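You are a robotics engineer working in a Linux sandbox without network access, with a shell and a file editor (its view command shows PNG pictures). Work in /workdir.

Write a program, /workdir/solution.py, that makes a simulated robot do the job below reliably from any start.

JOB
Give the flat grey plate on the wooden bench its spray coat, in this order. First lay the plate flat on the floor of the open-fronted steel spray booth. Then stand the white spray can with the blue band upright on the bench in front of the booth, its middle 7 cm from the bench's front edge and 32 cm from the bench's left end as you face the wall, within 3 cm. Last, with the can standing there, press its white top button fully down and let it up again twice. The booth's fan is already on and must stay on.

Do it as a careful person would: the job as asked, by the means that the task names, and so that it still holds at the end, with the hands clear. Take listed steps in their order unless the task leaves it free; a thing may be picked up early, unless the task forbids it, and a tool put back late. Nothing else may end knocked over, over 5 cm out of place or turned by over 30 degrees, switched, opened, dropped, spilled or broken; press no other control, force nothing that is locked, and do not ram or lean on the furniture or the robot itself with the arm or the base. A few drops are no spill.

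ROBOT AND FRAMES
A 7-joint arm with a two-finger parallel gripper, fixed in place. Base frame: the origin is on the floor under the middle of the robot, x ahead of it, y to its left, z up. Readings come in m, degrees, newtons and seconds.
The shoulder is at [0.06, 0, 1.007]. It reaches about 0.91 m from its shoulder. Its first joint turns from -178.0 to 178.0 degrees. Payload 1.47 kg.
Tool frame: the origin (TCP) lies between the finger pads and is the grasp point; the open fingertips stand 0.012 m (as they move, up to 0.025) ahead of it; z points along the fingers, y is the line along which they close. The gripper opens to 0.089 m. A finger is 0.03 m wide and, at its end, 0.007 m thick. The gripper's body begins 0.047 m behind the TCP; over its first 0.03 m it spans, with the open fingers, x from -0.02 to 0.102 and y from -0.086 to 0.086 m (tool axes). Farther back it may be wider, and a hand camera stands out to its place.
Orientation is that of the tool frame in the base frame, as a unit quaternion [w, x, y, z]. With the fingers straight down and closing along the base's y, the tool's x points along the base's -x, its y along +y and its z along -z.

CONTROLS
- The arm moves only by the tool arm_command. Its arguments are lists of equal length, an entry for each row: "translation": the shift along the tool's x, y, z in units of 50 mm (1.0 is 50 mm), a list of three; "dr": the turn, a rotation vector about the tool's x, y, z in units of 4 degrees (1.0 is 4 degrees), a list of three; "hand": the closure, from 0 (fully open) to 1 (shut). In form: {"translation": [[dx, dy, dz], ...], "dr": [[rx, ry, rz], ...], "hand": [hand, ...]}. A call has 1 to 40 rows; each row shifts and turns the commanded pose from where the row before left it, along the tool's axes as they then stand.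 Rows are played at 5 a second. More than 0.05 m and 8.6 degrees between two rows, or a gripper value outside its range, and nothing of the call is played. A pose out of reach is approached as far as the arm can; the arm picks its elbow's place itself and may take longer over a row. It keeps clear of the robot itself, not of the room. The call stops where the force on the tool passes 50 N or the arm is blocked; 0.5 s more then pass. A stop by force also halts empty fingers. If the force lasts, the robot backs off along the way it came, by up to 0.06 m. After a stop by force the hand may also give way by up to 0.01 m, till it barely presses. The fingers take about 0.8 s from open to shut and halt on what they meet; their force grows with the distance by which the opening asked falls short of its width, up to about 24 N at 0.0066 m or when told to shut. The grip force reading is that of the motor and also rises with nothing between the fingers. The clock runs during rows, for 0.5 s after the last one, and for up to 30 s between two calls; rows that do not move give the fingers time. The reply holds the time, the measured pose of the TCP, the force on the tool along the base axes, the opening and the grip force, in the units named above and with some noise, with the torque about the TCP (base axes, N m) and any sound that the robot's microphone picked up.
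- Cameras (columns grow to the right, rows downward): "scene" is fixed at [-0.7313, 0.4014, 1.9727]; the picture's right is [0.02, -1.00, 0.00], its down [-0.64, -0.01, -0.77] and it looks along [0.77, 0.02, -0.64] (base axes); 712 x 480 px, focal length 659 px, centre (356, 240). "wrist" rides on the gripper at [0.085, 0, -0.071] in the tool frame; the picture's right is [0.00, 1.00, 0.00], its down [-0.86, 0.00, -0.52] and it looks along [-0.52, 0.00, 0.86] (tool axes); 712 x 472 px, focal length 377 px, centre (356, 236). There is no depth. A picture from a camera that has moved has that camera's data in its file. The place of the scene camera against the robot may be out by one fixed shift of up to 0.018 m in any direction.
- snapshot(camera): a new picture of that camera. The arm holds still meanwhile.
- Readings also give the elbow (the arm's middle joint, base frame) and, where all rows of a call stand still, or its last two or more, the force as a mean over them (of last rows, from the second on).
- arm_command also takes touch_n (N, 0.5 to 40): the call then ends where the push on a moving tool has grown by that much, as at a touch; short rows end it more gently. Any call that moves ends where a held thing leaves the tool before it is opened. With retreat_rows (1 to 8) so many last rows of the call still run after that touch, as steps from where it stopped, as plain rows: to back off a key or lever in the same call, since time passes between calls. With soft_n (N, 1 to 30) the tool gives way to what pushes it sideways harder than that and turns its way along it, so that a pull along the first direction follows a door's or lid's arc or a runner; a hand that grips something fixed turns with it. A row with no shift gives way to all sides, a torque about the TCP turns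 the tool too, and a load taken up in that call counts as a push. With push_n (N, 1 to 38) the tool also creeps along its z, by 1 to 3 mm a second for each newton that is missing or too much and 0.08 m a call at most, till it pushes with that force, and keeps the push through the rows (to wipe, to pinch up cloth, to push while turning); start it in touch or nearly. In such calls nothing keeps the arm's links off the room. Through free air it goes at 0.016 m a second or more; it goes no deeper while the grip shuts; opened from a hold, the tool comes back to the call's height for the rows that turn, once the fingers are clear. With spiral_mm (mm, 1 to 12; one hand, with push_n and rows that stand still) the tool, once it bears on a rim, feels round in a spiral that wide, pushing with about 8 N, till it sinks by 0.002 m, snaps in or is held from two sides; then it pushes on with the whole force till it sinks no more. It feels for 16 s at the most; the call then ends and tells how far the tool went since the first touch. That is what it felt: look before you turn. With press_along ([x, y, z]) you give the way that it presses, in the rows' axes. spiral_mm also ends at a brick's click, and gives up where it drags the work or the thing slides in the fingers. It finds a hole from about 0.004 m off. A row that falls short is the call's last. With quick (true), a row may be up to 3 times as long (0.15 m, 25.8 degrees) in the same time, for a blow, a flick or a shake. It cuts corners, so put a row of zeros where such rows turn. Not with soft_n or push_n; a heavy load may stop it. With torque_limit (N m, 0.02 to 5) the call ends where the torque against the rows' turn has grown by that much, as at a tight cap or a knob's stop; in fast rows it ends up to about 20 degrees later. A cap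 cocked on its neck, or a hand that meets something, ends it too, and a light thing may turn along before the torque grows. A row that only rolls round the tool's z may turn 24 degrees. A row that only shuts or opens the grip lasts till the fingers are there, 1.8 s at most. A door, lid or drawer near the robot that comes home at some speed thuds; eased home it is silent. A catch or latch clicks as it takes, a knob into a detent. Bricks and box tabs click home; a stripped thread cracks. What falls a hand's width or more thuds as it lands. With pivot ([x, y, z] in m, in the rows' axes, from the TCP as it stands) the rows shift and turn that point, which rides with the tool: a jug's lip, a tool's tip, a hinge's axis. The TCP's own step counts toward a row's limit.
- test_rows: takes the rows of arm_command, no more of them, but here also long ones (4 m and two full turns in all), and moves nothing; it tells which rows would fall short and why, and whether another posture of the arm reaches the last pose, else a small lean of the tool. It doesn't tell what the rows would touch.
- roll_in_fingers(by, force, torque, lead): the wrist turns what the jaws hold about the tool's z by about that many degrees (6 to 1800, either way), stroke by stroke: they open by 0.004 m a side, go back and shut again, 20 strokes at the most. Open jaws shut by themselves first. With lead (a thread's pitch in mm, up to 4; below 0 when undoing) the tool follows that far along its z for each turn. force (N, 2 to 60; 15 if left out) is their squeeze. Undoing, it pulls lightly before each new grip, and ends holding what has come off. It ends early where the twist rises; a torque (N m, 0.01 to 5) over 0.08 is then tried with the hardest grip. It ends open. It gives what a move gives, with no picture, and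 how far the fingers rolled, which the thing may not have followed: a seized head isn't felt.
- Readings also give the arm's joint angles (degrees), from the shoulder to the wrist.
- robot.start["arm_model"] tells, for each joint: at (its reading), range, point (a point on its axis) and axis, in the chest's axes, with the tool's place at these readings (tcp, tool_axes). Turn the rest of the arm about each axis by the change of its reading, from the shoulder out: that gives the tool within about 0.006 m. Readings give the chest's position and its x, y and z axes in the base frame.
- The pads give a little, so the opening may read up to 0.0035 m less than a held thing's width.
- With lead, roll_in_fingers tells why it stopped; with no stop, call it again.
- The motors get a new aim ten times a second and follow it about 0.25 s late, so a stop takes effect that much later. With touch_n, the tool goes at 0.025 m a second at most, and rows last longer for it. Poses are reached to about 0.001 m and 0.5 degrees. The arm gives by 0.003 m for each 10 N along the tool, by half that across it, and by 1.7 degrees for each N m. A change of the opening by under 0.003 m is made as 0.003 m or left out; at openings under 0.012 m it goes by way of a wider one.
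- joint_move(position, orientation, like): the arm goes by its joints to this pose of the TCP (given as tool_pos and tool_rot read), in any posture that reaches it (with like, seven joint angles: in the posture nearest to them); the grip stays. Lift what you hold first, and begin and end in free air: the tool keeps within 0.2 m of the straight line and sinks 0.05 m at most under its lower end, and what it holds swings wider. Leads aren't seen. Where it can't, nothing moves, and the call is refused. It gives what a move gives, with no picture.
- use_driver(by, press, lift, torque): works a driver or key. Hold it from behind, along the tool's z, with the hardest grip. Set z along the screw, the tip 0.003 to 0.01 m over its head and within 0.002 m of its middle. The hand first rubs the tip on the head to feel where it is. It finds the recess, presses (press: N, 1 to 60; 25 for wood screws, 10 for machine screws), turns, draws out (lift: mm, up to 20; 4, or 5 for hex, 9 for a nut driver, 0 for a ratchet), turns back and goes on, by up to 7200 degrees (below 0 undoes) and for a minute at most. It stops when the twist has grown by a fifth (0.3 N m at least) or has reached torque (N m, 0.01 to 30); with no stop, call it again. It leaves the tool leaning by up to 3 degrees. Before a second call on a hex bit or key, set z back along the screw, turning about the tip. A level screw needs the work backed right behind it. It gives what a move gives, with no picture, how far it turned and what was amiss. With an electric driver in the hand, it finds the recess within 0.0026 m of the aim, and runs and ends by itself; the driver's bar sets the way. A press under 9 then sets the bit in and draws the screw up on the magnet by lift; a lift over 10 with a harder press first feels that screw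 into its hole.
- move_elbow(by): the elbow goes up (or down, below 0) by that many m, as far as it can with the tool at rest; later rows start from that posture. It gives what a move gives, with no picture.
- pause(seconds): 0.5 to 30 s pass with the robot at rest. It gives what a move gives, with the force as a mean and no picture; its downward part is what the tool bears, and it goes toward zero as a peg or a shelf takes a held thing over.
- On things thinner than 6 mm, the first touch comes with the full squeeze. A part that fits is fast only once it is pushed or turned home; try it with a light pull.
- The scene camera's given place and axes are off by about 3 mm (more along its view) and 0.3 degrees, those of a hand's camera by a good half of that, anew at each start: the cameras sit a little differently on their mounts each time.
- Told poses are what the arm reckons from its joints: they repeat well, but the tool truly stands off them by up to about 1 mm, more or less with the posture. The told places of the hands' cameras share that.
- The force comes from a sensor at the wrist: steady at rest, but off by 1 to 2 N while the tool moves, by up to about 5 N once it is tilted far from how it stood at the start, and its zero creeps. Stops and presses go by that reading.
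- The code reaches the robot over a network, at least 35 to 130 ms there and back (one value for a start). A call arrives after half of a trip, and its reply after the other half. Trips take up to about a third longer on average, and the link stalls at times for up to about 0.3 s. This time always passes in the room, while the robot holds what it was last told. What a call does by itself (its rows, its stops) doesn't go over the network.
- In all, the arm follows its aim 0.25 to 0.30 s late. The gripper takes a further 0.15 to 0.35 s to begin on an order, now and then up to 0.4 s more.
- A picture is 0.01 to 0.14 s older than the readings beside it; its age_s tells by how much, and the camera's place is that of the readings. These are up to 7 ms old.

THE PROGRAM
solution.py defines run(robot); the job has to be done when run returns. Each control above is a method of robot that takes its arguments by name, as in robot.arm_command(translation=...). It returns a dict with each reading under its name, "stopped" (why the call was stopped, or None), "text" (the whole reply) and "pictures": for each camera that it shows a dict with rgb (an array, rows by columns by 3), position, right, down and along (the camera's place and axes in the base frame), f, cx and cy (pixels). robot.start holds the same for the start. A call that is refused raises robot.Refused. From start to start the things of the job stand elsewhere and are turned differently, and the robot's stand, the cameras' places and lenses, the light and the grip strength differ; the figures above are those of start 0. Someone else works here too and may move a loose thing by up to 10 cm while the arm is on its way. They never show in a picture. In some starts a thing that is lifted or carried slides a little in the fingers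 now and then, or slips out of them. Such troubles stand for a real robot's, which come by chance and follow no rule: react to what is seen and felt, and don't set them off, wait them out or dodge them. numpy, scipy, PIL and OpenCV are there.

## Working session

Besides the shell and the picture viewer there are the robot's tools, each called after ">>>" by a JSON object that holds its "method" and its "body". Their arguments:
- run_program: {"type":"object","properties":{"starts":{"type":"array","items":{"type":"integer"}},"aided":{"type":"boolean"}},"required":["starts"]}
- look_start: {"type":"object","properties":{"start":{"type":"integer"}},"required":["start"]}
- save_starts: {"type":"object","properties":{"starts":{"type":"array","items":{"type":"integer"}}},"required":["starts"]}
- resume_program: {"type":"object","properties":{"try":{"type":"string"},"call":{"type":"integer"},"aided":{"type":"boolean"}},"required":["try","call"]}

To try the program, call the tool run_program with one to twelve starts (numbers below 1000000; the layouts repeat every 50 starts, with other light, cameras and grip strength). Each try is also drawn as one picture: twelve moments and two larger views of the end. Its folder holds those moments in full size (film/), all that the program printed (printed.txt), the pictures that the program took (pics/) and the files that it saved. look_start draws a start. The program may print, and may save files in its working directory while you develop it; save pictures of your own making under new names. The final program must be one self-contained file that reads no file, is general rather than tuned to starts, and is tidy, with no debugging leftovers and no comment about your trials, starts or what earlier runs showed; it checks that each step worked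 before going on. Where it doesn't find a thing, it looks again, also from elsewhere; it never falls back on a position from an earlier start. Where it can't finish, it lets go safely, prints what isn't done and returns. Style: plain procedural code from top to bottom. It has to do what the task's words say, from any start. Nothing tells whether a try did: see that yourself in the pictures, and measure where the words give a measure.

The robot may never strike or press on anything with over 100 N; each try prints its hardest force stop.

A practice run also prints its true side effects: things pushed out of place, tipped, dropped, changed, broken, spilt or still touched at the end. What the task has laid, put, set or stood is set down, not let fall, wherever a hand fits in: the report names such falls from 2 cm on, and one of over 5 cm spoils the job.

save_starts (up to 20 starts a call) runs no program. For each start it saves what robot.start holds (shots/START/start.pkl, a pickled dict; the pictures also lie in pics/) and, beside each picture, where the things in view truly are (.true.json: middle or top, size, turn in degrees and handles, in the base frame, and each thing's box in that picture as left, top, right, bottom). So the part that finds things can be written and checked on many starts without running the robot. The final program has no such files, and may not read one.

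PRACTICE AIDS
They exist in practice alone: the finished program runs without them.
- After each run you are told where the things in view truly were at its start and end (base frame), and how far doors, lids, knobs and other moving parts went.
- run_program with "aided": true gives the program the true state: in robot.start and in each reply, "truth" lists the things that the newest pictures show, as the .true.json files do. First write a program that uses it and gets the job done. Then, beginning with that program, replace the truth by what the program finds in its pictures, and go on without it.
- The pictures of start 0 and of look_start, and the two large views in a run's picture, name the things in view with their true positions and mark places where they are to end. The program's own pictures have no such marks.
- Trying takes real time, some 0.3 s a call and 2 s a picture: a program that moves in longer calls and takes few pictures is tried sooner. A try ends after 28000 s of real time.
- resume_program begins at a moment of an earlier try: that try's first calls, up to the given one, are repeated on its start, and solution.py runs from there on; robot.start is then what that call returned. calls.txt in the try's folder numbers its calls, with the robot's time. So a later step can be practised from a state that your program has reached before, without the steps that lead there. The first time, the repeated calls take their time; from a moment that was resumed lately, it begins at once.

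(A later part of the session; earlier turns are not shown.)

```bash
cd /workdir/dev; wc -l p*.py; cat p1_head.py; cat p4_job.py
```

```text
  120 p1_head.py
  335 p2_arm.py
  245 p2_old.py
  386 p3_see.py
  395 p4_job.py
 1481 total
"""Give the grey plate its spray coat: plate into the booth, can onto its spot, two presses.

All places are in the bench frame: the origin is the front left corner of the bench top,
u runs along the front edge, v toward the wall, z up. A tool pose is
[u, v, z, yaw, lean]: the fingers close along a level line, the camera side of the
hand faces yaw (degrees from u), and the fingers lean that way by lean degrees.
A station is a pose followed by the seven joint angles that reach it.
"""
from contextlib import suppress
from types import SimpleNamespace

import cv2
import numpy as np
from scipy import ndimage
from scipy.optimize import least_squares
from scipy.sparse.csgraph import dijkstra
from scipy.spatial.transform import Rotation

# The furniture, as boxes (low corner, high corner).
BENCH_HEIGHT = 0.90
BENCH = ((0.0, 0.0, -0.04), (1.30, 0.61, 0.0))
BOOTH = ((0.07, 0.18, 0.0), (0.57, 0.58, 0.394))
CABINET = ((0.80, 0.24, 0.0), (1.22, 0.56, 0.37))
BOOTH_ROOF = ((0.07, 0.18, 0.39), (0.57, 0.58, 0.394))
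WALL = ((-1.0, 0.62, 0.0), (1.6, 0.7, 1.0))
BOOTH_FLOOR = 0.004
FURNITURE_EDGES = [
    ((0, 0, -0.002), (1.30, 0, -0.002)), ((0, 0, 0), (0, 0.3, 0)), ((1.30, 0, 0), (1.30, 0.3, 0)),
    ((0.07, 0.18, 0.002), (0.57, 0.18, 0.002)), ((0.07, 0.18, 0), (0.07, 0.18, 0.3)),
    ((0.57, 0.18, 0), (0.57, 0.18, 0.3)), ((0.57, 0.18, 0), (0.57, 0.5, 0)),
    ((0.80, 0.24, 0), (1.22, 0.24, 0)), ((0.80, 0.24, 0), (0.80, 0.5, 0)),
]
# Warmth, yellowness and brightness of each kind of surface: three means, then three spreads.
SURFACE_LOOKS = np.array([
    (0.55, 1.00, 0.45, 0.18, 0.05, 0.20),   # anything else
    (0.63, 1.03, 0.74, 0.06, 0.03, 0.14),   # wood
    (0.22, 1.04, 0.33, 0.12, 0.04, 0.18),   # inside of the booth
    (0.45, 1.04, 0.43, 0.20, 0.05, 0.15),   # outside of the booth
    (0.28, 1.02, 0.72, 0.15, 0.03, 0.22),   # cabinet
    (0.72, 1.13, 0.70, 0.06, 0.04, 0.18),   # wall
])
FIXTURES = [
    ((-0.02, 0.0, -0.9), (1.32, 0.61, 0.0)),      # bench
    ((0.07, 0.18, 0.0), (0.075, 0.6, 0.4)),       # booth, left wall
    ((0.565, 0.18, 0.0), (0.57, 0.6, 0.4)),       # booth, right wall
    ((0.07, 0.18, 0.388), (0.57, 0.6, 2.0)),      # booth, roof and all above it
    ((0.18, 0.165, 0.39), (0.45, 0.3, 0.5)),      # fan panel
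    ((0.36, 0.135, 0.41), (0.44, 0.2, 0.47)),     # fan switch
    ((0.797, 0.218, 0.0), (1.22, 0.6, 2.0)),      # cabinet with its door and button
    ((1.13, 0.14, 0.14), (1.21, 0.3, 0.32)),      # cabinet handle
    ((-1.0, 0.54, -0.9), (2.0, 1.0, 2.0)),        # wall
    ((-1.0, -2.0, -0.9), (-0.06, 1.0, 2.0)),      # neighbours on the left
    ((1.36, -2.0, -0.9), (2.0, 1.0, 2.0)),        # neighbours on the right
]

# The things of the job and where they go.
PLATE_LENGTH, PLATE_WIDTH, PLATE_HEIGHT, PLATE_BEVEL = 0.130, 0.085, 0.008, 0.003
CAN_WEIGHT = 3.7
CAN_RADIUS, BAND_LOW, BAND_HIGH, CAN_SHOULDER = 0.033, 0.124, 0.150, 0.161
NECK_RADIUS, NECK_HEIGHT = 0.014, 0.184
BUTTON_RADIUS, BUTTON_TOP, BUTTON_TRAVEL = 0.008, 0.204, 0.004
PLATE_SPOT = np.array([0.33, 0.355])
CAN_SPOT = np.array([0.32, 0.07])
BOOTH_MIDDLE = np.array([(0.18, 0.26), (0.46, 0.46)])
BOOTH_INSIDE = np.array([(0.075, 0.18), (0.565, 0.58)])
PARKING_PLACES = np.array([(0.09, 0.085), (0.19, 0.075), (0.685, 0.27), (0.95, 0.08)])
SURVEY_STOPS = np.array([(0.26, 0.08), (0.47, 0.08), (0.685, 0.19), (0.88, 0.08), (1.1, 0.1)])
BENCH_MIDDLE = np.array([0.685, 0.09])
CLUTTER_HEIGHT = 0.105
CARRY_HEIGHT = 0.017
CAN_RETREAT = 0.105
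PLATE_LOOK_HEIGHT = 0.035
TRIES = 15

# The arm: each link's offset and twist, how readings become angles, and the joints' ranges.
LINK_OFFSETS = np.array([(0, 0, 0), (0, 0, 0), (0, -0.293, 0), (0.0525, 0, 0),
                         (0.0775, -0.3425, 0), (0, 0, 0), (0.076, 0.097, 0)])
LINK_TWISTS = Rotation.from_euler("x", [[0], [-90], [90], [90], [90], [90], [-90]], degrees=True).as_matrix()
JOINT_SIGNS = np.array([1, 1, 1, -1, 1, 1, 1])
JOINT_ZEROS = np.array([0, 0, 0, 180, 0, 0, 0])
JOINT_LOW = np.array([-168, -95, -168, 30, -168, 15, -168])
JOINT_HIGH = np.array([168, 95, 168, 166, 168, 165, 168])
FLANGE_TO_TCP = 0.15
SHOULDER_AHEAD = 0.06
MAST = [((-0.10, 0.17, 0.7), (-0.10, 0.17, 1.5), 0.025)]
MAST += [((-0.07, y, 1.51), (-0.07, y, 1.51), 0.052) for y in (0.115, 0.17, 0.225)]
OPEN_GAP, TIP_OPEN, TIP_SHUT, TIP_HALF_WIDTH = 0.0888, 0.012, 0.025, 0.014
OPEN, PLATE_CLOSURE, CAN_CLOSURE, SHUT = 0.0, 0.15, 0.40, 1.0
TURNS = range(-120, 121, 15)
WIDE_DETOURS = (-0.12, -0.32, 0.0, -60, -25), (0.12, 0.08, 0.25, 60, 15)
NARROW_DETOURS = (-0.05, -0.06, -0.03, -20, -12), (0.05, 0.04, 0.04, 20, 12)

# Balls that cover the arm from the elbow on: link (7 is the tool), middle, radius.
ARM_BALLS = [
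    (2, (0.0525, 0, 0), 0.06), (3, (0, 0, 0.06), 0.062), (3, (0.06, -0.06, 0.045), 0.058),
    (3, (0.0775, -0.13, 0), 0.055), (4, (0, 0, -0.16), 0.052), (4, (0, -0.03, -0.11), 0.048),
    (4, (0, -0.05, -0.055), 0.042), (4, (0, -0.05, 0), 0.048), (5, (0, 0, 0), 0.052),
    (5, (0.04, 0, 0), 0.054), (5, (0.076, 0, 0), 0.05), (5, (0.076, 0.05, 0), 0.046),
    (7, (0, 0, -0.16), 0.05), (7, (0, 0, -0.12), 0.042), (7, (0, 0.025, -0.08), 0.032),
    (7, (0, -0.025, -0.08), 0.032), (7, (0, 0.064, -0.055), 0.022), (7, (0, -0.064, -0.055), 0.022),
    (7, (0.087, 0, -0.078), 0.026), (7, (0.06, 0, -0.11), 0.018), (7, (-0.042, 0, -0.10), 0.024),
]
FINGER_BALLS = [(7, (0, 0.047, -0.003), 0.017), (7, (0, -0.047, -0.003), 0.017)]

# The hand camera in the tool frame, the open fingers' inner edges, and the pixels that a finger hides.
CAMERA_PLACE = np.array([0.085, 0, -0.071])
CAMERA_AXES = np.array([(0, 1, 0), (-0.856, 0, -0.517), (-0.517, 0, 0.856)])
FINGER_EDGES = [((0.012, 0.0444, 0.010), (-0.010, 0.0444, 0.010)),
                ((-0.0137, 0.0444, 0.004), (-0.0137, 0.0444, -0.014)),
                ((0.016, 0.047, 0.009), (0.016, 0.051, 0.009))]
FINGER_OUTLINE = np.array([(152, 54), (192, 54), (285, 185), (356, 210), (356, 240), (150, 240), (128, 135)])

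cell = SimpleNamespace()
rng = np.random.default_rng(0)


class Trouble(Exception):
    """A step did not work out."""


# ---------------------------------------------------------------- looking round

def obstacles():
    """The loose things that the empty hand has to keep off; until the can is found, it may stand anywhere."""
    if cell.can is None:
        return [(BENCH[0], (*BENCH[1][:2], BUTTON_TOP + PLATE_HEIGHT), 0.0)]
    return cell.clutter + [(cell.can[:3], cell.can[:3] + (0, 0, 0.175), CAN_RADIUS + 0.008 * leans(cell.can))]


def survey(point):
    """Look down on a point of the bench from above everything that stands on it; failing that, from here."""
    ways = np.array([(back, yaw, lean) for back in (0.04, 0.09, 0.16, 0.28)
                     for yaw in range(45, 136, 15) for lean in (28, 42)])
    poses = [(*(point[:2] - back * heading(yaw)[:2]), 0.3, yaw, lean) for back, yaw, lean in ways]
    with suppress(Trouble):
        travel(poses, np.abs(ways - (0.07, 90, 42)) @ (8, 0.015, 0.02), obstacles())
    return look()


def seek(fits_in, expected, name):
    """Look for a thing from here, from above where it should be, from along the bench, and with the scene camera."""
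    found = find(fits_in, [look()], expected)
    for point in [expected] + sorted(SURVEY_STOPS, key=lambda stop: apart(stop, expected)):
        if found is None:
            found = find(fits_in, [survey(point)], expected)
    if found is None:
        found = find(fits_in, [look("scene")], expected)
    if found is None:
        raise Trouble(f"the {name} is nowhere to be seen")
    return found


def find_bench():
    """Find the bench from where the hand stands; if need be, draw it in and turn its camera. Return the views."""
    scene, views = look("scene"), [look()]
    turn = 60 * np.sign(cell.reading["joint angles"][6])
    for _ in range(3):
        guess_bench([scene] + views)
        if fit_bench(views):
            return scene, views
        pose = tool_pose()
        pose[:2] = (cell.shoulder + 0.24 * heading(bearing(pose)))[:2]
        play([pose, pose + (0, 0, 0, turn, 0)], 0.03, 6)
        views.append(look())
    raise Trouble("the bench is nowhere to be seen")


def get_bearings():
    """Find the bench, sharpen it from above, and note the can and what else stands about."""
    scene, first_views = find_bench()
    views = [survey(stop) for stop in SURVEY_STOPS]
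    if not (calibrate_camera(first_views + views) and fit_bench(first_views + views)):
        raise Trouble("the bench does not look as expected")
    can = find(can_fits, views)
    if can is None:
        glimpse = find(can_fits, first_views + [scene])
        can = seek(can_fits, can_at(BENCH_MIDDLE) if glimpse is None else glimpse, "can")
    cell.can, cell.plate = can, np.r_[can[:2], 0, 0]  # the plate is first looked for under the can
    cell.clutter = find_clutter(views, lambda points: np.linalg.norm(points[..., :2] - can[:2], axis=-1) < 0.125)


def take_stock():
    """With the can out of the way, find the plate and note anew what stands round it."""
    views = [survey(stop) for stop in sorted([*SURVEY_STOPS, cell.plate], key=lambda stop: stop[0])]
    can, plate = find(can_fits, views, cell.can), find(plate_fits, views)
    cell.can = cell.can if can is None else can
    cell.plate = seek(plate_fits, cell.plate, "plate") if plate is None else plate

    def belongs(points):
        local = (points - cell.plate[:3]) @ np.array([heading(cell.plate[3]), heading(cell.plate[3] + 90)]).T
        on_plate = (np.abs(local) < (PLATE_LENGTH / 2 + 0.012, PLATE_WIDTH / 2 + 0.012)).all(-1)
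        return on_plate | (np.linalg.norm(points[..., :2] - cell.can[:2], axis=-1) < 0.1)

    cell.clutter = find_clutter(views, belongs)


# ---------------------------------------------------------------- carrying

def holds(width):
    return abs(cell.reading["finger_gap"] - width) < 0.004


def lift(width, rise):
    """Lift what is gripped; say whether the fingers hold something of that width throughout."""
    return holds(width) and not play([shifted(tool_pose(), up=rise)], 0.004, 4) and holds(width)


def carry(route):
    """Carry the load low over the bench in short steps; say whether it got there without a slip or a touch."""
    gap, usual = cell.reading["finger_gap"], resting_force()
    for station in route:
        if not hop(station) or abs(cell.reading["finger_gap"] - gap) > 0.002:
            return False
        if np.linalg.norm(cell.reading["wrist_force"] - usual) > 2 and np.linalg.norm(resting_force() - usual) > 2:
            return False
        usual += 0.2 * (cell.reading["wrist_force"] - usual)
    return True


def set_down():
    """Lower the hand until what it holds is borne from below, and open."""
    if cell.reading["finger_gap"] > OPEN_GAP * (1 - cell.hand) + 0.004:
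        play([shifted(tool_pose(), up=-CARRY_HEIGHT - 0.01)], 0.002, 4, touch_n=3)
    set_hand(OPEN)


# ---------------------------------------------------------------- the can

def can_grip(foot, yaw, lean):
    """The slanted grip on the can's band, with the top passing between the palm and the camera."""
    return shifted(np.r_[foot[:2], np.clip(foot[2], 0, CARRY_HEIGHT) + 0.132, yaw, lean], along=-0.009)


def backed_off(grip):
    """The pose behind a grip on the can from which the fingers clear its top."""
    return shifted(grip, along=-CAN_RETREAT / np.cos(np.radians(grip[4])))


def reach_can():
    """Bring the open fingers round the can; say whether it stood still meanwhile."""
    slants = (48,) if leans(cell.can) else (35, 48)
    grips = np.array([can_grip(cell.can, bearing(cell.can) + turn, lean) for lean in slants for turn in TURNS])
    dislikes = 0.003 * np.abs(grips[:, 3] - bearing(cell.can)) + 0.03 * grips[:, 4]
    over = travel([backed_off(grip) for grip in grips], dislikes, obstacles(), (grips, cell.clutter))
    for back, allowed in ((0.07, 0.02), (0.0, 0.005)):
        seen = find(can_fits, [look()], cell.can)
        if seen is None or apart(seen, cell.can) > allowed:
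            play([over], 0.015, 4)
            cell.can = seek(can_fits, cell.can, "can")
            return False
        cell.can = seen
        if not slide_to(shifted(can_grip(cell.can, *over[3:]), along=-back), cell.clutter):
            play([over], 0.015, 4)
            return False
    return True


def under_held_can():
    return np.r_[shifted(tool_pose(), along=0.009)[:2], 0]


def route_with_can(spots, keep_off):
    """A level route for the lifted can to one of the spots, the earlier ones preferred."""
    place, axes = tool_frame()
    load = [(7, (under_held_can() + (0, 0, height) - place) @ axes, CAN_RADIUS) for height in (0.045, 0.1, 0.16)]
    lean = tool_pose()[4]
    poses = np.array([can_grip(np.r_[spot, 0], bearing(spot) + turn, lean) for spot in spots for turn in TURNS])
    then = [backed_off(pose) for pose in poses], cell.clutter
    poses[:, 2] = place[2]
    return plan_route(poses, 1.5 * np.repeat(range(len(spots)), len(TURNS)), cell.clutter + keep_off, load, then)


def carry_can(spots, keep_off):
    """Grip the can and carry it. If it slips near the plate, lift it again so that it is not left on the edge."""
    unloaded, first_rise = resting_force()[2], CARRY_HEIGHT - np.clip(cell.can[2], 0, PLATE_HEIGHT)
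    set_hand(CAN_CLOSURE)
    for rise in (first_rise, 0.008, 0.007, 0.007):
        if not lift(2 * CAN_RADIUS, rise):
            return
        arrived = unloaded - resting_force()[2] > 0.6 * CAN_WEIGHT and carry(route_with_can(spots, keep_off))
        if arrived or apart(under_held_can(), cell.plate) > 0.16:
            return


def leave_can():
    """Draw the open fingers off the can: back along themselves or, where that is cramped, more steeply."""
    grip = tool_pose()
    ends = np.linspace(backed_off(grip), shifted(grip, up=CAN_RETREAT), 4)
    strains = slide(np.tile(cell.reading["joint angles"], (4, 1)), grip, ends, cell.clutter, -0.02)
    play([ends[np.argmin(strains + np.arange(4))]], 0.015, 4)


def move_can(spots, tolerance, keep_off=()):
    """Stand the can on one of the spots, taking it anew until it is seen to stand there."""
    tries = 0
    while min(apart(cell.can, spot) for spot in spots) > tolerance:
        tries += 1
        if tries > TRIES:
            raise Trouble("the can could not be brought to its place")
        if reach_can():
            carry_can(spots, list(keep_off))
            set_down()
            cell.can = can_at(under_held_can())
            leave_can()
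            cell.can = seek(can_fits, cell.can, "can")


def park_can():
    """Take the can well away from the plate and its way into the booth, without passing over its own spot."""
    spots = [spot for spot in PARKING_PLACES
             if apart(spot, cell.plate) > 0.27 and (spot[0] < CABINET[0][0] or cell.plate[0] < spot[0])]
    own_spot = [(np.r_[CAN_SPOT, 0], np.r_[CAN_SPOT, 0.05], 0.005)] if apart(cell.can, CAN_SPOT) > 0.05 else []
    move_can(spots, 0.05, own_spot)


# ---------------------------------------------------------------- the plate

def plate_grip(plate, yaw, lean, offset):
    """The grip across the plate's width, offset along it, with the fingertips on the ground.

    yaw only picks one of the ways round.
    """
    yaw += wrap(plate[3] - yaw, 180)
    tips = TIP_OPEN * np.cos(np.radians(lean)) + TIP_HALF_WIDTH * abs(np.sin(np.radians(lean)))
    middle = plate[:3] + offset * heading(yaw)
    return np.r_[middle[:2], floor_under(middle) + tips, yaw, lean]


def booth_task(lean, offset):
    """What the planner needs to bring the plate, held with that lean and offset, over its spot."""
    yaws = bearing(PLATE_SPOT) + np.arange(-165, 166, 15)
    lows = np.array([plate_grip(np.r_[PLATE_SPOT, 0, yaw], yaw, lean, offset) for yaw in yaws])
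    load = [(7, (along - offset, aside, 0) @ tool_axes((0, 0, 0, 0, lean)), 0.012)
            for along in (-0.055, 0, 0.055) for aside in (-0.033, 0.033)]
    then = lows + (0, 0, PLATE_LOOK_HEIGHT, 0, 0), obstacles()
    return lows + (0, 0, CARRY_HEIGHT - BOOTH_FLOOR, 0, 0), np.zeros(len(lows)), obstacles(), load, then


def draw_plate_out():
    """Press the fingertips lightly on the plate and draw it toward open ground, to make room for a grip."""
    way = (PLATE_SPOT if floor_under(cell.plate) else BENCH_MIDDLE) - cell.plate[:2]
    way = np.r_[way.clip((-0.04, -0.07), (0.04, 0.07)), 0, 0, 0]
    top = np.r_[cell.plate[:2], floor_under(cell.plate) + PLATE_HEIGHT]
    lows = np.array([touching(top, bearing(top) + turn, lean) for turn in TURNS for lean in (25, 40)])
    over = travel(lows + (0, 0, 0.025, 0, 0), np.zeros(len(lows)), obstacles(), (lows + way, obstacles()))
    set_hand(SHUT)
    if play([shifted(over, up=-0.032)], 0.002, 4, touch_n=6):
        pressed = shifted(tool_pose(), up=-0.002)
        play([pressed, pressed + way], 0.005, 4, touch_n=20)
    play([shifted(tool_pose(), up=0.03)], 0.006, 4)
    set_hand(OPEN)
    cell.plate = seek(plate_fits, cell.plate + way[:4], "plate")


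def reach_plate():
    """Bring the open fingers down on both sides of the plate; return the grip's lean and offset, or None."""
    costs = {lean: min(goals_at(*booth_task(lean, 0))[1], default=np.inf) + 0.08 * abs(lean)
             for lean in (0, 10, -10, 20, -20)}
    ways = [(bearing(cell.plate) + turn, lean, offset) for turn in (0, 180, -180) for lean in costs
            for offset in (0, 0.018, -0.018, 0.035, -0.035)] * 2
    grips = np.array([plate_grip(cell.plate, *way) for way in ways])
    low = np.arange(len(ways)) < len(ways) / 2
    overs = grips + np.outer(np.where(low, PLATE_LOOK_HEIGHT, 0.13), (0, 0, 1, 0, 0))
    dislikes = np.array([costs[lean] + 40 * abs(offset) for _, lean, offset in ways]) + 1.5 * low
    try:
        over = travel(overs, dislikes, obstacles(), (grips, obstacles()))
    except Trouble:
        draw_plate_out()
        return None
    hold = ways[np.linalg.norm(overs - over, axis=1).argmin()][1:]
    for _ in range(4):
        seen = find(plate_fits, [look()], cell.plate)
        if seen is None or apart(seen, cell.plate) > 0.02 or abs(wrap(seen[3] - cell.plate[3], 180)) > 8:
            play([over], 0.015, 4)
            cell.plate = seek(plate_fits, cell.plate, "plate")
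            return None
        cell.plate, grip = seen, plate_grip(seen, over[3], *hold)
        off = tool_pose() - grip
        if abs(off[:3] @ heading(grip[3] + 90)) < 0.0015 and abs(off[3]) < 1.5 and np.linalg.norm(off[:3]) < 0.025:
            play([shifted(grip, up=-0.005)], 0.002, 4, touch_n=3)
            if tool_pose()[2] < grip[2] + 0.0035:
                play([shifted(tool_pose(), up=0.002)], 0.002, 4)
                return hold
        if not slide_to(shifted(grip, up=0.018), obstacles()):
            break
    play([over], 0.015, 4)
    return None


def plate_within(zone):
    low, high = plate_bounds(cell.plate)
    return (low > zone[0]).all() and (high < zone[1]).all()


def lay_plate():
    """Lay the plate in the middle of the booth's floor, taking it anew while it is off that and within reach."""
    with suppress(Trouble):
        for _ in range(TRIES):
            if plate_within(BOOTH_MIDDLE):
                break
            hold = reach_plate()
            if hold is None:
                continue
            set_hand(PLATE_CLOSURE)
            if lift(PLATE_WIDTH, CARRY_HEIGHT - floor_under(tool_pose())):
                carry(plan_route(*booth_task(*hold)))
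            set_down()
            play([shifted(tool_pose(), up=PLATE_LOOK_HEIGHT)], 0.006, 4)
            cell.plate = seek(plate_fits, tool_pose(), "plate")
    if not plate_within(BOOTH_INSIDE):
        raise Trouble("the plate could not be brought into the booth")


# ---------------------------------------------------------------- the button

def hover_over_button():
    """Hold the fingers over the button of the can, once that is seen on its spot; return the pose that touches it.

    The fingers point straight down unless only a slight lean leaves the arm room.
    """
    for _ in range(TRIES):
        move_can([CAN_SPOT], 0.015)
        lows = np.array([touching((*cell.can[:2], BUTTON_TOP - 0.01), bearing(cell.can) + turn, lean)
                         for turn in TURNS for lean in (0, 15)])
        over = travel(lows + (0, 0, 0.05, 0, 0), 0.4 * lows[:, 4], obstacles(), (lows, []))
        cell.can = seek(can_fits, cell.can, "can")
        touch = touching((*cell.can[:2], BUTTON_TOP), *over[3:])
        if apart(touch, tool_pose()) < 0.006 and apart(cell.can, CAN_SPOT) < 0.02:
            return touch
    raise Trouble("the can does not stay on its spot")


def push_button(touch):
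    """Push the button down step by step until it sinks no more, and let it up; say if it went all the way."""
    for _ in range(2):
        play([shifted(touch, up=0.004)], 0.01, 4)
    unloaded, depths = resting_force()[2], [touch[2] - tool_pose()[2]] * 2
    step, still = (-0.05 * tool_axes(touch)[2]).tolist(), [0, 0, 0]
    for _ in range(18):
        cell.reading = cell.robot.arm_command(translation=[step, still, still], dr=[still] * 3, hand=[SHUT] * 3)
        depths.append(touch[2] - tool_pose()[2])
        push = cell.reading["wrist_force"][2] - unloaded
        down = 0.7 * BUTTON_TRAVEL < depths[-1] < 2.5 * BUTTON_TRAVEL and push > 12
        if down and depths[-1] - depths[-3] < 0.0004:
            break
        if push > 41 or depths[-1] > 2.5 * BUTTON_TRAVEL or cell.reading["stopped"]:
            break
    play([shifted(tool_pose(), up=0.0025 * len(depths))], 0.005, 4)
    return down


def spray():
    """Press the button fully down and let it up again, twice."""
    for _ in range(4):
        touch = hover_over_button()
        set_hand(SHUT)
        while cell.presses < 2 and push_button(touch):
            cell.presses += 1
        play([shifted(touch, up=0.04)], 0.01, 4)
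        set_hand(OPEN)
        cell.can = seek(can_fits, cell.can, "can")
        if cell.presses == 2:
            return
    raise Trouble("the button does not go fully down")


# ---------------------------------------------------------------- the job

def arrange():
    """Get the plate into the booth, then the can onto its spot; start again if the plate has been moved meanwhile."""
    for _ in range(3):
        park_can()
        take_stock()
        lay_plate()
        move_can([CAN_SPOT], 0.015)
        laid, cell.plate = cell.plate, seek(plate_fits, cell.plate, "plate")
        if plate_within(BOOTH_MIDDLE) or apart(laid, cell.plate) < 0.015:
            return
    raise Trouble("the plate does not stay in the booth")


def finish():
    """See that the can and the plate are still in place, and take the hand out of the way."""
    move_can([CAN_SPOT], 0.022)
    cell.plate = seek(plate_fits, cell.plate, "plate")
    if not plate_within(BOOTH_INSIDE):
        raise Trouble("the plate has left the booth")
    survey(BENCH_MIDDLE)


def let_go():
    """Set down whatever is held and draw the hand back."""
    if cell.hand in (PLATE_CLOSURE, CAN_CLOSURE):
        set_down()
    if cell.origin is not None:
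        slide_to(shifted(tool_pose(), along=-0.08), [])


def run(robot):
    cell.robot, cell.reading, cell.hand, cell.presses = robot, robot.start, OPEN, 0
    cell.origin, cell.can, cell.plate = None, None, None
    cell.camera_shift, cell.clutter, cell.refused = np.zeros(3), [], []
    try:
        get_bearings()
        arrange()
        spray()
        finish()
        print("Done: the plate lies in the booth, the can stands on its spot, and its button was pressed twice.")
    except (Trouble, robot.Refused) as trouble:
        let_go()
        steps = {"lay the plate in the booth": cell.plate is not None and plate_within(BOOTH_INSIDE),
                 "stand the can on its spot": cell.can is not None and apart(cell.can, CAN_SPOT) < 0.022,
                 "press the button twice": cell.presses == 2}
        left = [step for step, done in steps.items() if not done]
        print(f"Stopped because {trouble}. Not done: {'; '.join(left) or 'the final check'}.")
```

```bash
cd /workdir/dev; cat p2_arm.py
```

```text
# ---------------------------------------------------------------- geometry and planning

def wrap(angle, period=360):
    return (angle + period / 2) % period - period / 2


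def apart(first, second):
    """The level distance between two places."""
    return np.linalg.norm(first[:2] - second[:2])


def heading(yaw):
    return np.array([np.cos(np.radians(yaw)), np.sin(np.radians(yaw)), 0.0])


def tool_axes(pose):
    pose = np.asarray(pose, float)
    angles = np.stack([pose[..., 3], -pose[..., 4], np.full(pose.shape[:-1], 180.0)], -1)
    return Rotation.from_euler("ZYX", angles, degrees=True).as_matrix()


def shifted(pose, along=0.0, up=0.0):
    """The pose moved along its fingers and upward."""
    return np.r_[pose[:3] + along * tool_axes(pose)[:, 2] + (0, 0, up), pose[3:]]


def touching(point, yaw, lean):
    """The pose in which the shut fingertips, or their lower edge if they lean, rest on a point."""
    contact = tool_axes((0, 0, 0, yaw, lean)) @ (-TIP_HALF_WIDTH * np.sign(lean), 0, TIP_SHUT)
    return np.r_[point - contact, yaw, lean]


def set_bench(corner, yaw):
    """Place the bench frame in the robot's base frame."""
    cell.origin, cell.yaw = np.array([corner[0], corner[1], BENCH_HEIGHT]), yaw
    cell.axes = Rotation.from_euler("z", yaw, degrees=True).as_matrix()
    cell.shoulder = to_bench(np.array(cell.reading["chest position"]) + (SHOULDER_AHEAD, 0, 0))


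def to_bench(point):
    return (np.asarray(point, float) - cell.origin) @ cell.axes


def bearing(point):
    """The direction from the shoulder to a point."""
    return np.degrees(np.arctan2(point[1] - cell.shoulder[1], point[0] - cell.shoulder[0]))


def tool_frame():
    w, x, y, z = cell.reading["tool_rot"]
    return to_bench(cell.reading["tool_pos"]), cell.axes.T @ Rotation.from_quat([x, y, z, w]).as_matrix()


def tool_pose():
    """The measured pose, its yaw counted the way the last joint is wound."""
    place, axes = tool_frame()
    yaw = np.degrees(np.arctan2(axes[0, 1], -axes[1, 1]))
    lean = np.degrees(np.arctan2(axes[2, 0], -axes[2, 2]))
    wound = bearing(place) - cell.reading["joint angles"][6]
    return np.r_[place, wound + wrap(yaw - wound), lean]


def present_station():
    return np.r_[tool_pose(), cell.reading["joint angles"]]


def link_frames(joints):
    """Origins and axes of the seven links and the tool, for many postures at once."""
    angles = np.radians(JOINT_ZEROS + JOINT_SIGNS * joints)
    spin = np.zeros(joints.shape + (3, 3))
    spin[..., 0, 0] = spin[..., 1, 1] = np.cos(angles)
    spin[..., 1, 0] = np.sin(angles)
    spin[..., 0, 1] = -spin[..., 1, 0]
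    spin[..., 2, 2] = 1
    origin, axes = np.tile(cell.shoulder, (len(joints), 1)), cell.axes.T
    origins, frames = [], []
    for k in range(7):
        origin = origin + axes @ LINK_OFFSETS[k]
        axes = axes @ LINK_TWISTS[k] @ spin[:, k]
        origins.append(origin)
        frames.append(axes)
    return np.stack(origins + [origin + FLANGE_TO_TCP * axes[:, :, 2]], 1), np.stack(frames + [axes], 1)


def follow(joints, poses, rounds):
    """The postures that reach the poses with the least joint motion, and by how much they miss."""
    wanted = tool_axes(poses)
    for _ in range(rounds):
        origins, frames = link_frames(joints)
        turn = Rotation.from_matrix(wanted @ frames[:, 7].transpose(0, 2, 1)).as_rotvec()
        error = np.hstack([poses[:, :3] - origins[:, 7], turn])
        axes = frames[:, :7, :, 2] * JOINT_SIGNS[:, None]
        rates = np.concatenate([np.cross(axes, origins[:, 7:] - origins[:, :7]), axes], 2)
        gram = rates.transpose(0, 2, 1) @ rates + 1e-4 * np.eye(6)
        step = np.degrees(rates @ np.linalg.solve(gram, error[..., None]))[..., 0]
        joints = joints + step / np.maximum(1, np.abs(step).max(1, keepdims=True) / 25)
    return joints, np.linalg.norm(error[:, :3], axis=1) + 0.2 * np.linalg.norm(turn, axis=1)


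def clearance(joints, things, load=()):
    """The least distance from the arm and its load to the room, for many postures.

    Things are rounded boxes (low corner, high corner, radius); the load is a list of balls.
    """
    origins, frames = link_frames(joints)
    links, middles, radii = (np.array(column) for column in zip(*ARM_BALLS, *FINGER_BALLS, *load))
    points = origins[:, links] + np.einsum("nbij,bj->nbi", frames[:, links], middles)
    robot = [(to_bench(low), to_bench(high), radius) for low, high, radius in MAST]
    robot.append((cell.shoulder - (0, 0, 1), cell.shoulder, 0.07))
    solids = [(*box, 0.0) for box in FIXTURES] + robot + list(things)
    low, high, rounding = (np.array(column) for column in zip(*solids))
    outside = np.maximum(np.maximum(low - points[:, :, None], points[:, :, None] - high), 0)
    gaps = np.sqrt(np.einsum("nbsi,nbsi->nbs", outside, outside)) - rounding - radii[:, None]
    gaps[:, len(ARM_BALLS):, 0] = 1.0  # fingers and load may come down to the bench
    return gaps.min((1, 2))


def joint_room(joints):
    return np.minimum(joints - JOINT_LOW, JOINT_HIGH - joints).min(1)


def strain(joints, miss, things, load=(), least_gap=0.007):
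    """How cramped postures are; infinite where unusable.

    An easy posture has clearance, room in the joints, the elbow up and the wrist away from the first axis.
    """
    gap, room = clearance(joints, things, load), joint_room(joints)
    origins = link_frames(joints)[0] - cell.shoulder
    elbow_rise, wrist_out = origins[:, 3, 2], np.hypot(origins[:, 4, 0], origins[:, 4, 1])
    shunned = [(15 - np.abs(joints - posture).max(1)) / 3 for posture in cell.refused]
    tightness = (np.maximum(0.05 - gap, 0) / 0.022) ** 2
    shortfalls = [tightness, (22 - room) / 15, (0.15 - elbow_rise) / 0.15, (0.15 - wrist_out) / 0.03, *shunned]
    usable = (gap > least_gap) & (room > 0) & (wrist_out > 0.075) & (miss < 0.002)
    return np.where(usable, (np.maximum(shortfalls, 0) ** 2).sum(0), np.inf)


def slide(joints, firsts, lasts, things, least_gap=0.007):
    """The greatest strain on short straight moves in rows, where the arm places its elbow itself."""
    worst = np.zeros(len(joints))
    for share in (0.25, 0.5, 0.75, 1):
        joints, miss = follow(joints, firsts + share * (lasts - firsts), 3)
        worst = np.maximum(worst, strain(joints, miss, things, least_gap=least_gap))
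    return worst


def swing_elbow(joints):
    return joints + rng.normal(0, (35, 0, 30, 0, 15, 0, 15), joints.shape)


def goals_at(poses, dislikes, things, load=(), then=None, variety=0.8):
    """Stations of low cost at the poses, with the elbow in various places, and their costs.

    then gives, for each pose, the end of the straight move that is to follow, and the things to mind on it.
    """
    poses = np.array(poses, float)
    wrists = poses[:, :3] - 0.25 * tool_axes(poses)[:, :, 2]
    out = bearing(poses.T) + wrap(bearing(wrists.T) - bearing(poses.T))
    joints = np.tile([0.0, -10, 0, 110, 0, 80, 0], (len(poses), 1))
    joints[:, 0], joints[:, 6] = wrap(out + cell.yaw), out - poses[:, 3]
    joints = follow(joints, poses, 14)[0]
    which = np.tile(np.arange(len(poses)), max(10, 600 // len(poses)))
    joints, miss = follow(swing_elbow(joints[which]), poses[which], 9)
    costs = strain(joints, miss, things, load)
    if then is not None:
        costs = np.maximum(costs, slide(joints, poses[which], np.array(then[0])[which], then[1]))
    costs += np.array(dislikes)[which]
    best = np.argsort(costs + rng.uniform(0, variety, len(costs)))[:40]
    best = best[np.isfinite(costs[best])]
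    return np.c_[poses[which], joints][best], costs[best]


def leg_length(step):
    """The length of a step between stations, with turns of the tool and the joints counted as way."""
    way = np.linalg.norm(step[..., :3], axis=-1) + 0.0015 * np.abs(step[..., 3:5]).sum(-1)
    return np.maximum(way, 0.003 * np.abs(step[..., 5:]).max(-1))


def make_leg(first, last, things, load, least_gap):
    """Closely spaced stations on the straight line between two stations, and the cost of that way."""
    count = int(leg_length(last - first) / 0.022) + 1
    stations = np.linspace(first, last, count + 1)
    stations[:, 5:], miss = follow(stations[:, 5:], stations[:, :5], 5)
    steps = leg_length(np.diff(stations, axis=0))
    cost = steps @ (1 + strain(stations[1:, 5:], miss[1:], things, load, least_gap)) + 0.05
    return stations[1:], cost if steps.max() < 0.04 else np.inf


def scatter(stations, spread, load):
    """Stations at random detours from the given ones; a load stays level and over the bench."""
    count = len(stations)
    detours = rng.uniform(*spread, (count, 5)) * (rng.random((count, 5)) < (0.5, 0.8, 0.6, 0.5, 0.4))
    vias = np.c_[stations[:, :5] + detours * ((1, 1, 0, 1, 0) if load else 1), stations[:, 5:]]
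    if load:
        vias[:, 1] = np.maximum(vias[:, 1], rng.uniform(0.04, 0.09, count))
    vias[::2, 5:] = swing_elbow(vias[::2, 5:])
    vias[:, 5:], miss = follow(vias[:, 5:], vias[:, :5], 9)
    return vias[miss < 0.002]


def search_route(here, vias, goals, goal_costs, things, load):
    """The cost and the stations of a cheap way over the vias to one of the goals.

    Legs are tested as they are needed, and the longer the search takes, the shorter the legs it tries.
    """
    least_gap = min(0.007, clearance(here[None, 5:], things, load)[0] - 0.002)
    nodes = np.vstack([here, goals, vias])
    strains = np.r_[0, strain(nodes[1:, 5:], 0, things, load)]
    nodes, strains = nodes[np.isfinite(strains)], strains[np.isfinite(strains)]
    lengths = leg_length(nodes[:, None] - nodes)
    hopes = lengths * (1.2 + (strains[:, None] + strains) / 2) + 0.05
    known, tested, legs = np.full(hopes.shape, np.inf), np.zeros(hopes.shape, bool), {}
    for turn in range(150):
        settle = turn >= 50 and np.isfinite(dijkstra(known, indices=0)[1:len(goals) + 1].min())
        guesses = np.where(tested | settle, known, hopes + (1 + turn / 4) * lengths ** 2)
        totals, before = dijkstra(guesses, indices=0, return_predecessors=True)
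        totals = totals[1:len(goals) + 1] + goal_costs
        if not np.isfinite(totals.min()):
            break
        path = [1 + totals.argmin()]
        while path[0]:
            path.insert(0, before[path[0]])
        pairs = list(zip(path, path[1:]))
        if all(tested[pair] for pair in pairs):
            return totals.min(), np.vstack([legs[pair] for pair in pairs])
        for pair in set(pairs) - set(legs):
            tested[pair] = True
            legs[pair], known[pair] = make_leg(*nodes[list(pair)], things, load, least_gap)
    return np.inf, []


def plan_route(poses, dislikes, things, load=(), then=None):
    """Stations up to the best of the poses that can be reached; none if there is no free way."""
    here = present_station()
    for variety in (0.8, 3, 10, 30):
        goals, costs = goals_at(poses, dislikes, things, load, then, variety)
        if not len(goals):
            continue
        shares = rng.uniform(-0.3, 1.3, (700, 1)) + rng.normal(0, 0.25, (700, 1)) * (np.arange(12) >= 3)
        vias = scatter(here + (rng.choice(goals, 700) - here) * shares.clip(0, 1), WIDE_DETOURS, load)
        best = search_route(here, vias, goals, costs, things, load)
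        if not len(best[1]):
            continue
        for _ in range(3):
            vias = np.vstack([best[1], scatter(rng.choice(np.vstack([here, best[1]]), 250), NARROW_DETOURS, load)])
            best = min(best, search_route(here, vias, goals, costs, things, load), key=lambda found: found[0])
        return best[1]
    return []


def next_stop(route, things):
    """How many stations of the route the arm can cover in one short, free move of its joints."""
    joints = np.array(cell.reading["joint angles"])
    for count in range(min(len(route), 7), 1, -1):
        if clearance(np.linspace(joints, route[count - 1, 5:], 2 * count), things).min() > 0.03:
            return count
    return 1


# ---------------------------------------------------------------- moving

def play(keys, step, turn, **options):
    """Move through key poses in rows of at most step metres and turn degrees; return why it stopped."""
    last, (place, axes) = tool_pose(), tool_frame()
    shifts, turns = [], []
    for key in keys:
        change = key - last
        count = int(max(np.linalg.norm(change[:3]) / step, np.linalg.norm(change[3:]) / turn)) + 1
        for k in range(1, count + 1):
            pose = last + change * k / count
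            shifts.append(((pose[:3] - place) @ axes / 0.05).tolist())
            turns.append((Rotation.from_matrix(axes.T @ tool_axes(pose)).as_rotvec(degrees=True) / 4).tolist())
            place, axes = pose[:3], tool_axes(pose)
        last = key
    shifts.append([0.0] * 3)
    turns.append([0.0] * 3)
    for k in range(0, len(shifts), 40):
        cell.reading = cell.robot.arm_command(translation=shifts[k:k + 40], dr=turns[k:k + 40],
                                              hand=[cell.hand] * len(shifts[k:k + 40]), **options)
        if cell.reading["stopped"] or "out of reach" in cell.reading["text"]:
            return cell.reading["stopped"] or "out of reach"
    return None


def set_hand(closure):
    cell.hand = closure
    cell.reading = cell.robot.arm_command(translation=[[0, 0, 0]] * 5, dr=[[0, 0, 0]] * 5, hand=[closure] * 5)


def resting_force():
    cell.reading = cell.robot.pause(seconds=0.5)
    return np.array(cell.reading["wrist_force"])


def slide_to(pose, things):
    """Move straight to a nearby pose if the way is free; say whether the hand got there."""
    free = slide(np.array([cell.reading["joint angles"]]), tool_pose()[None], pose[None], things, 0.002)
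    return np.isfinite(free[0]) and not play([pose], 0.012, 4)


def move_joints(station):
    """Go by the joints to a station; say whether the arm took on that posture."""
    x, y, z, w = Rotation.from_matrix(cell.axes @ tool_axes(station[:5])).as_quat().tolist()
    try:
        cell.reading = cell.robot.joint_move(position=(cell.origin + cell.axes @ station[:3]).tolist(),
                                             orientation=[w, x, y, z], like=station[5:].tolist())
    except cell.robot.Refused:
        return False
    return np.abs(cell.reading["joint angles"] - station[5:]).max() < 45


def hop(station):
    """Go to a nearby station; say whether the hand got there. A posture that the arm declines is shunned."""
    before = present_station()
    if not move_joints(station):
        cell.refused.append(station[5:])
        if joint_room(present_station()[None, 5:])[0] < -10:
            move_joints(before)
        return False
    return not cell.reading["stopped"]


def travel(poses, dislikes, things, then=None):
    """Take the empty hand on a free route to the best of the poses, and return that one."""
    for _ in range(5):
        route = plan_route(poses, dislikes, things, then=then)
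        while len(route):
            count = next_stop(route, things)
            if not hop(route[count - 1]):
                break
            if count == len(route):
                return route[-1, :5]
            route = route[count:]
    raise Trouble("the hand found no free way")
```

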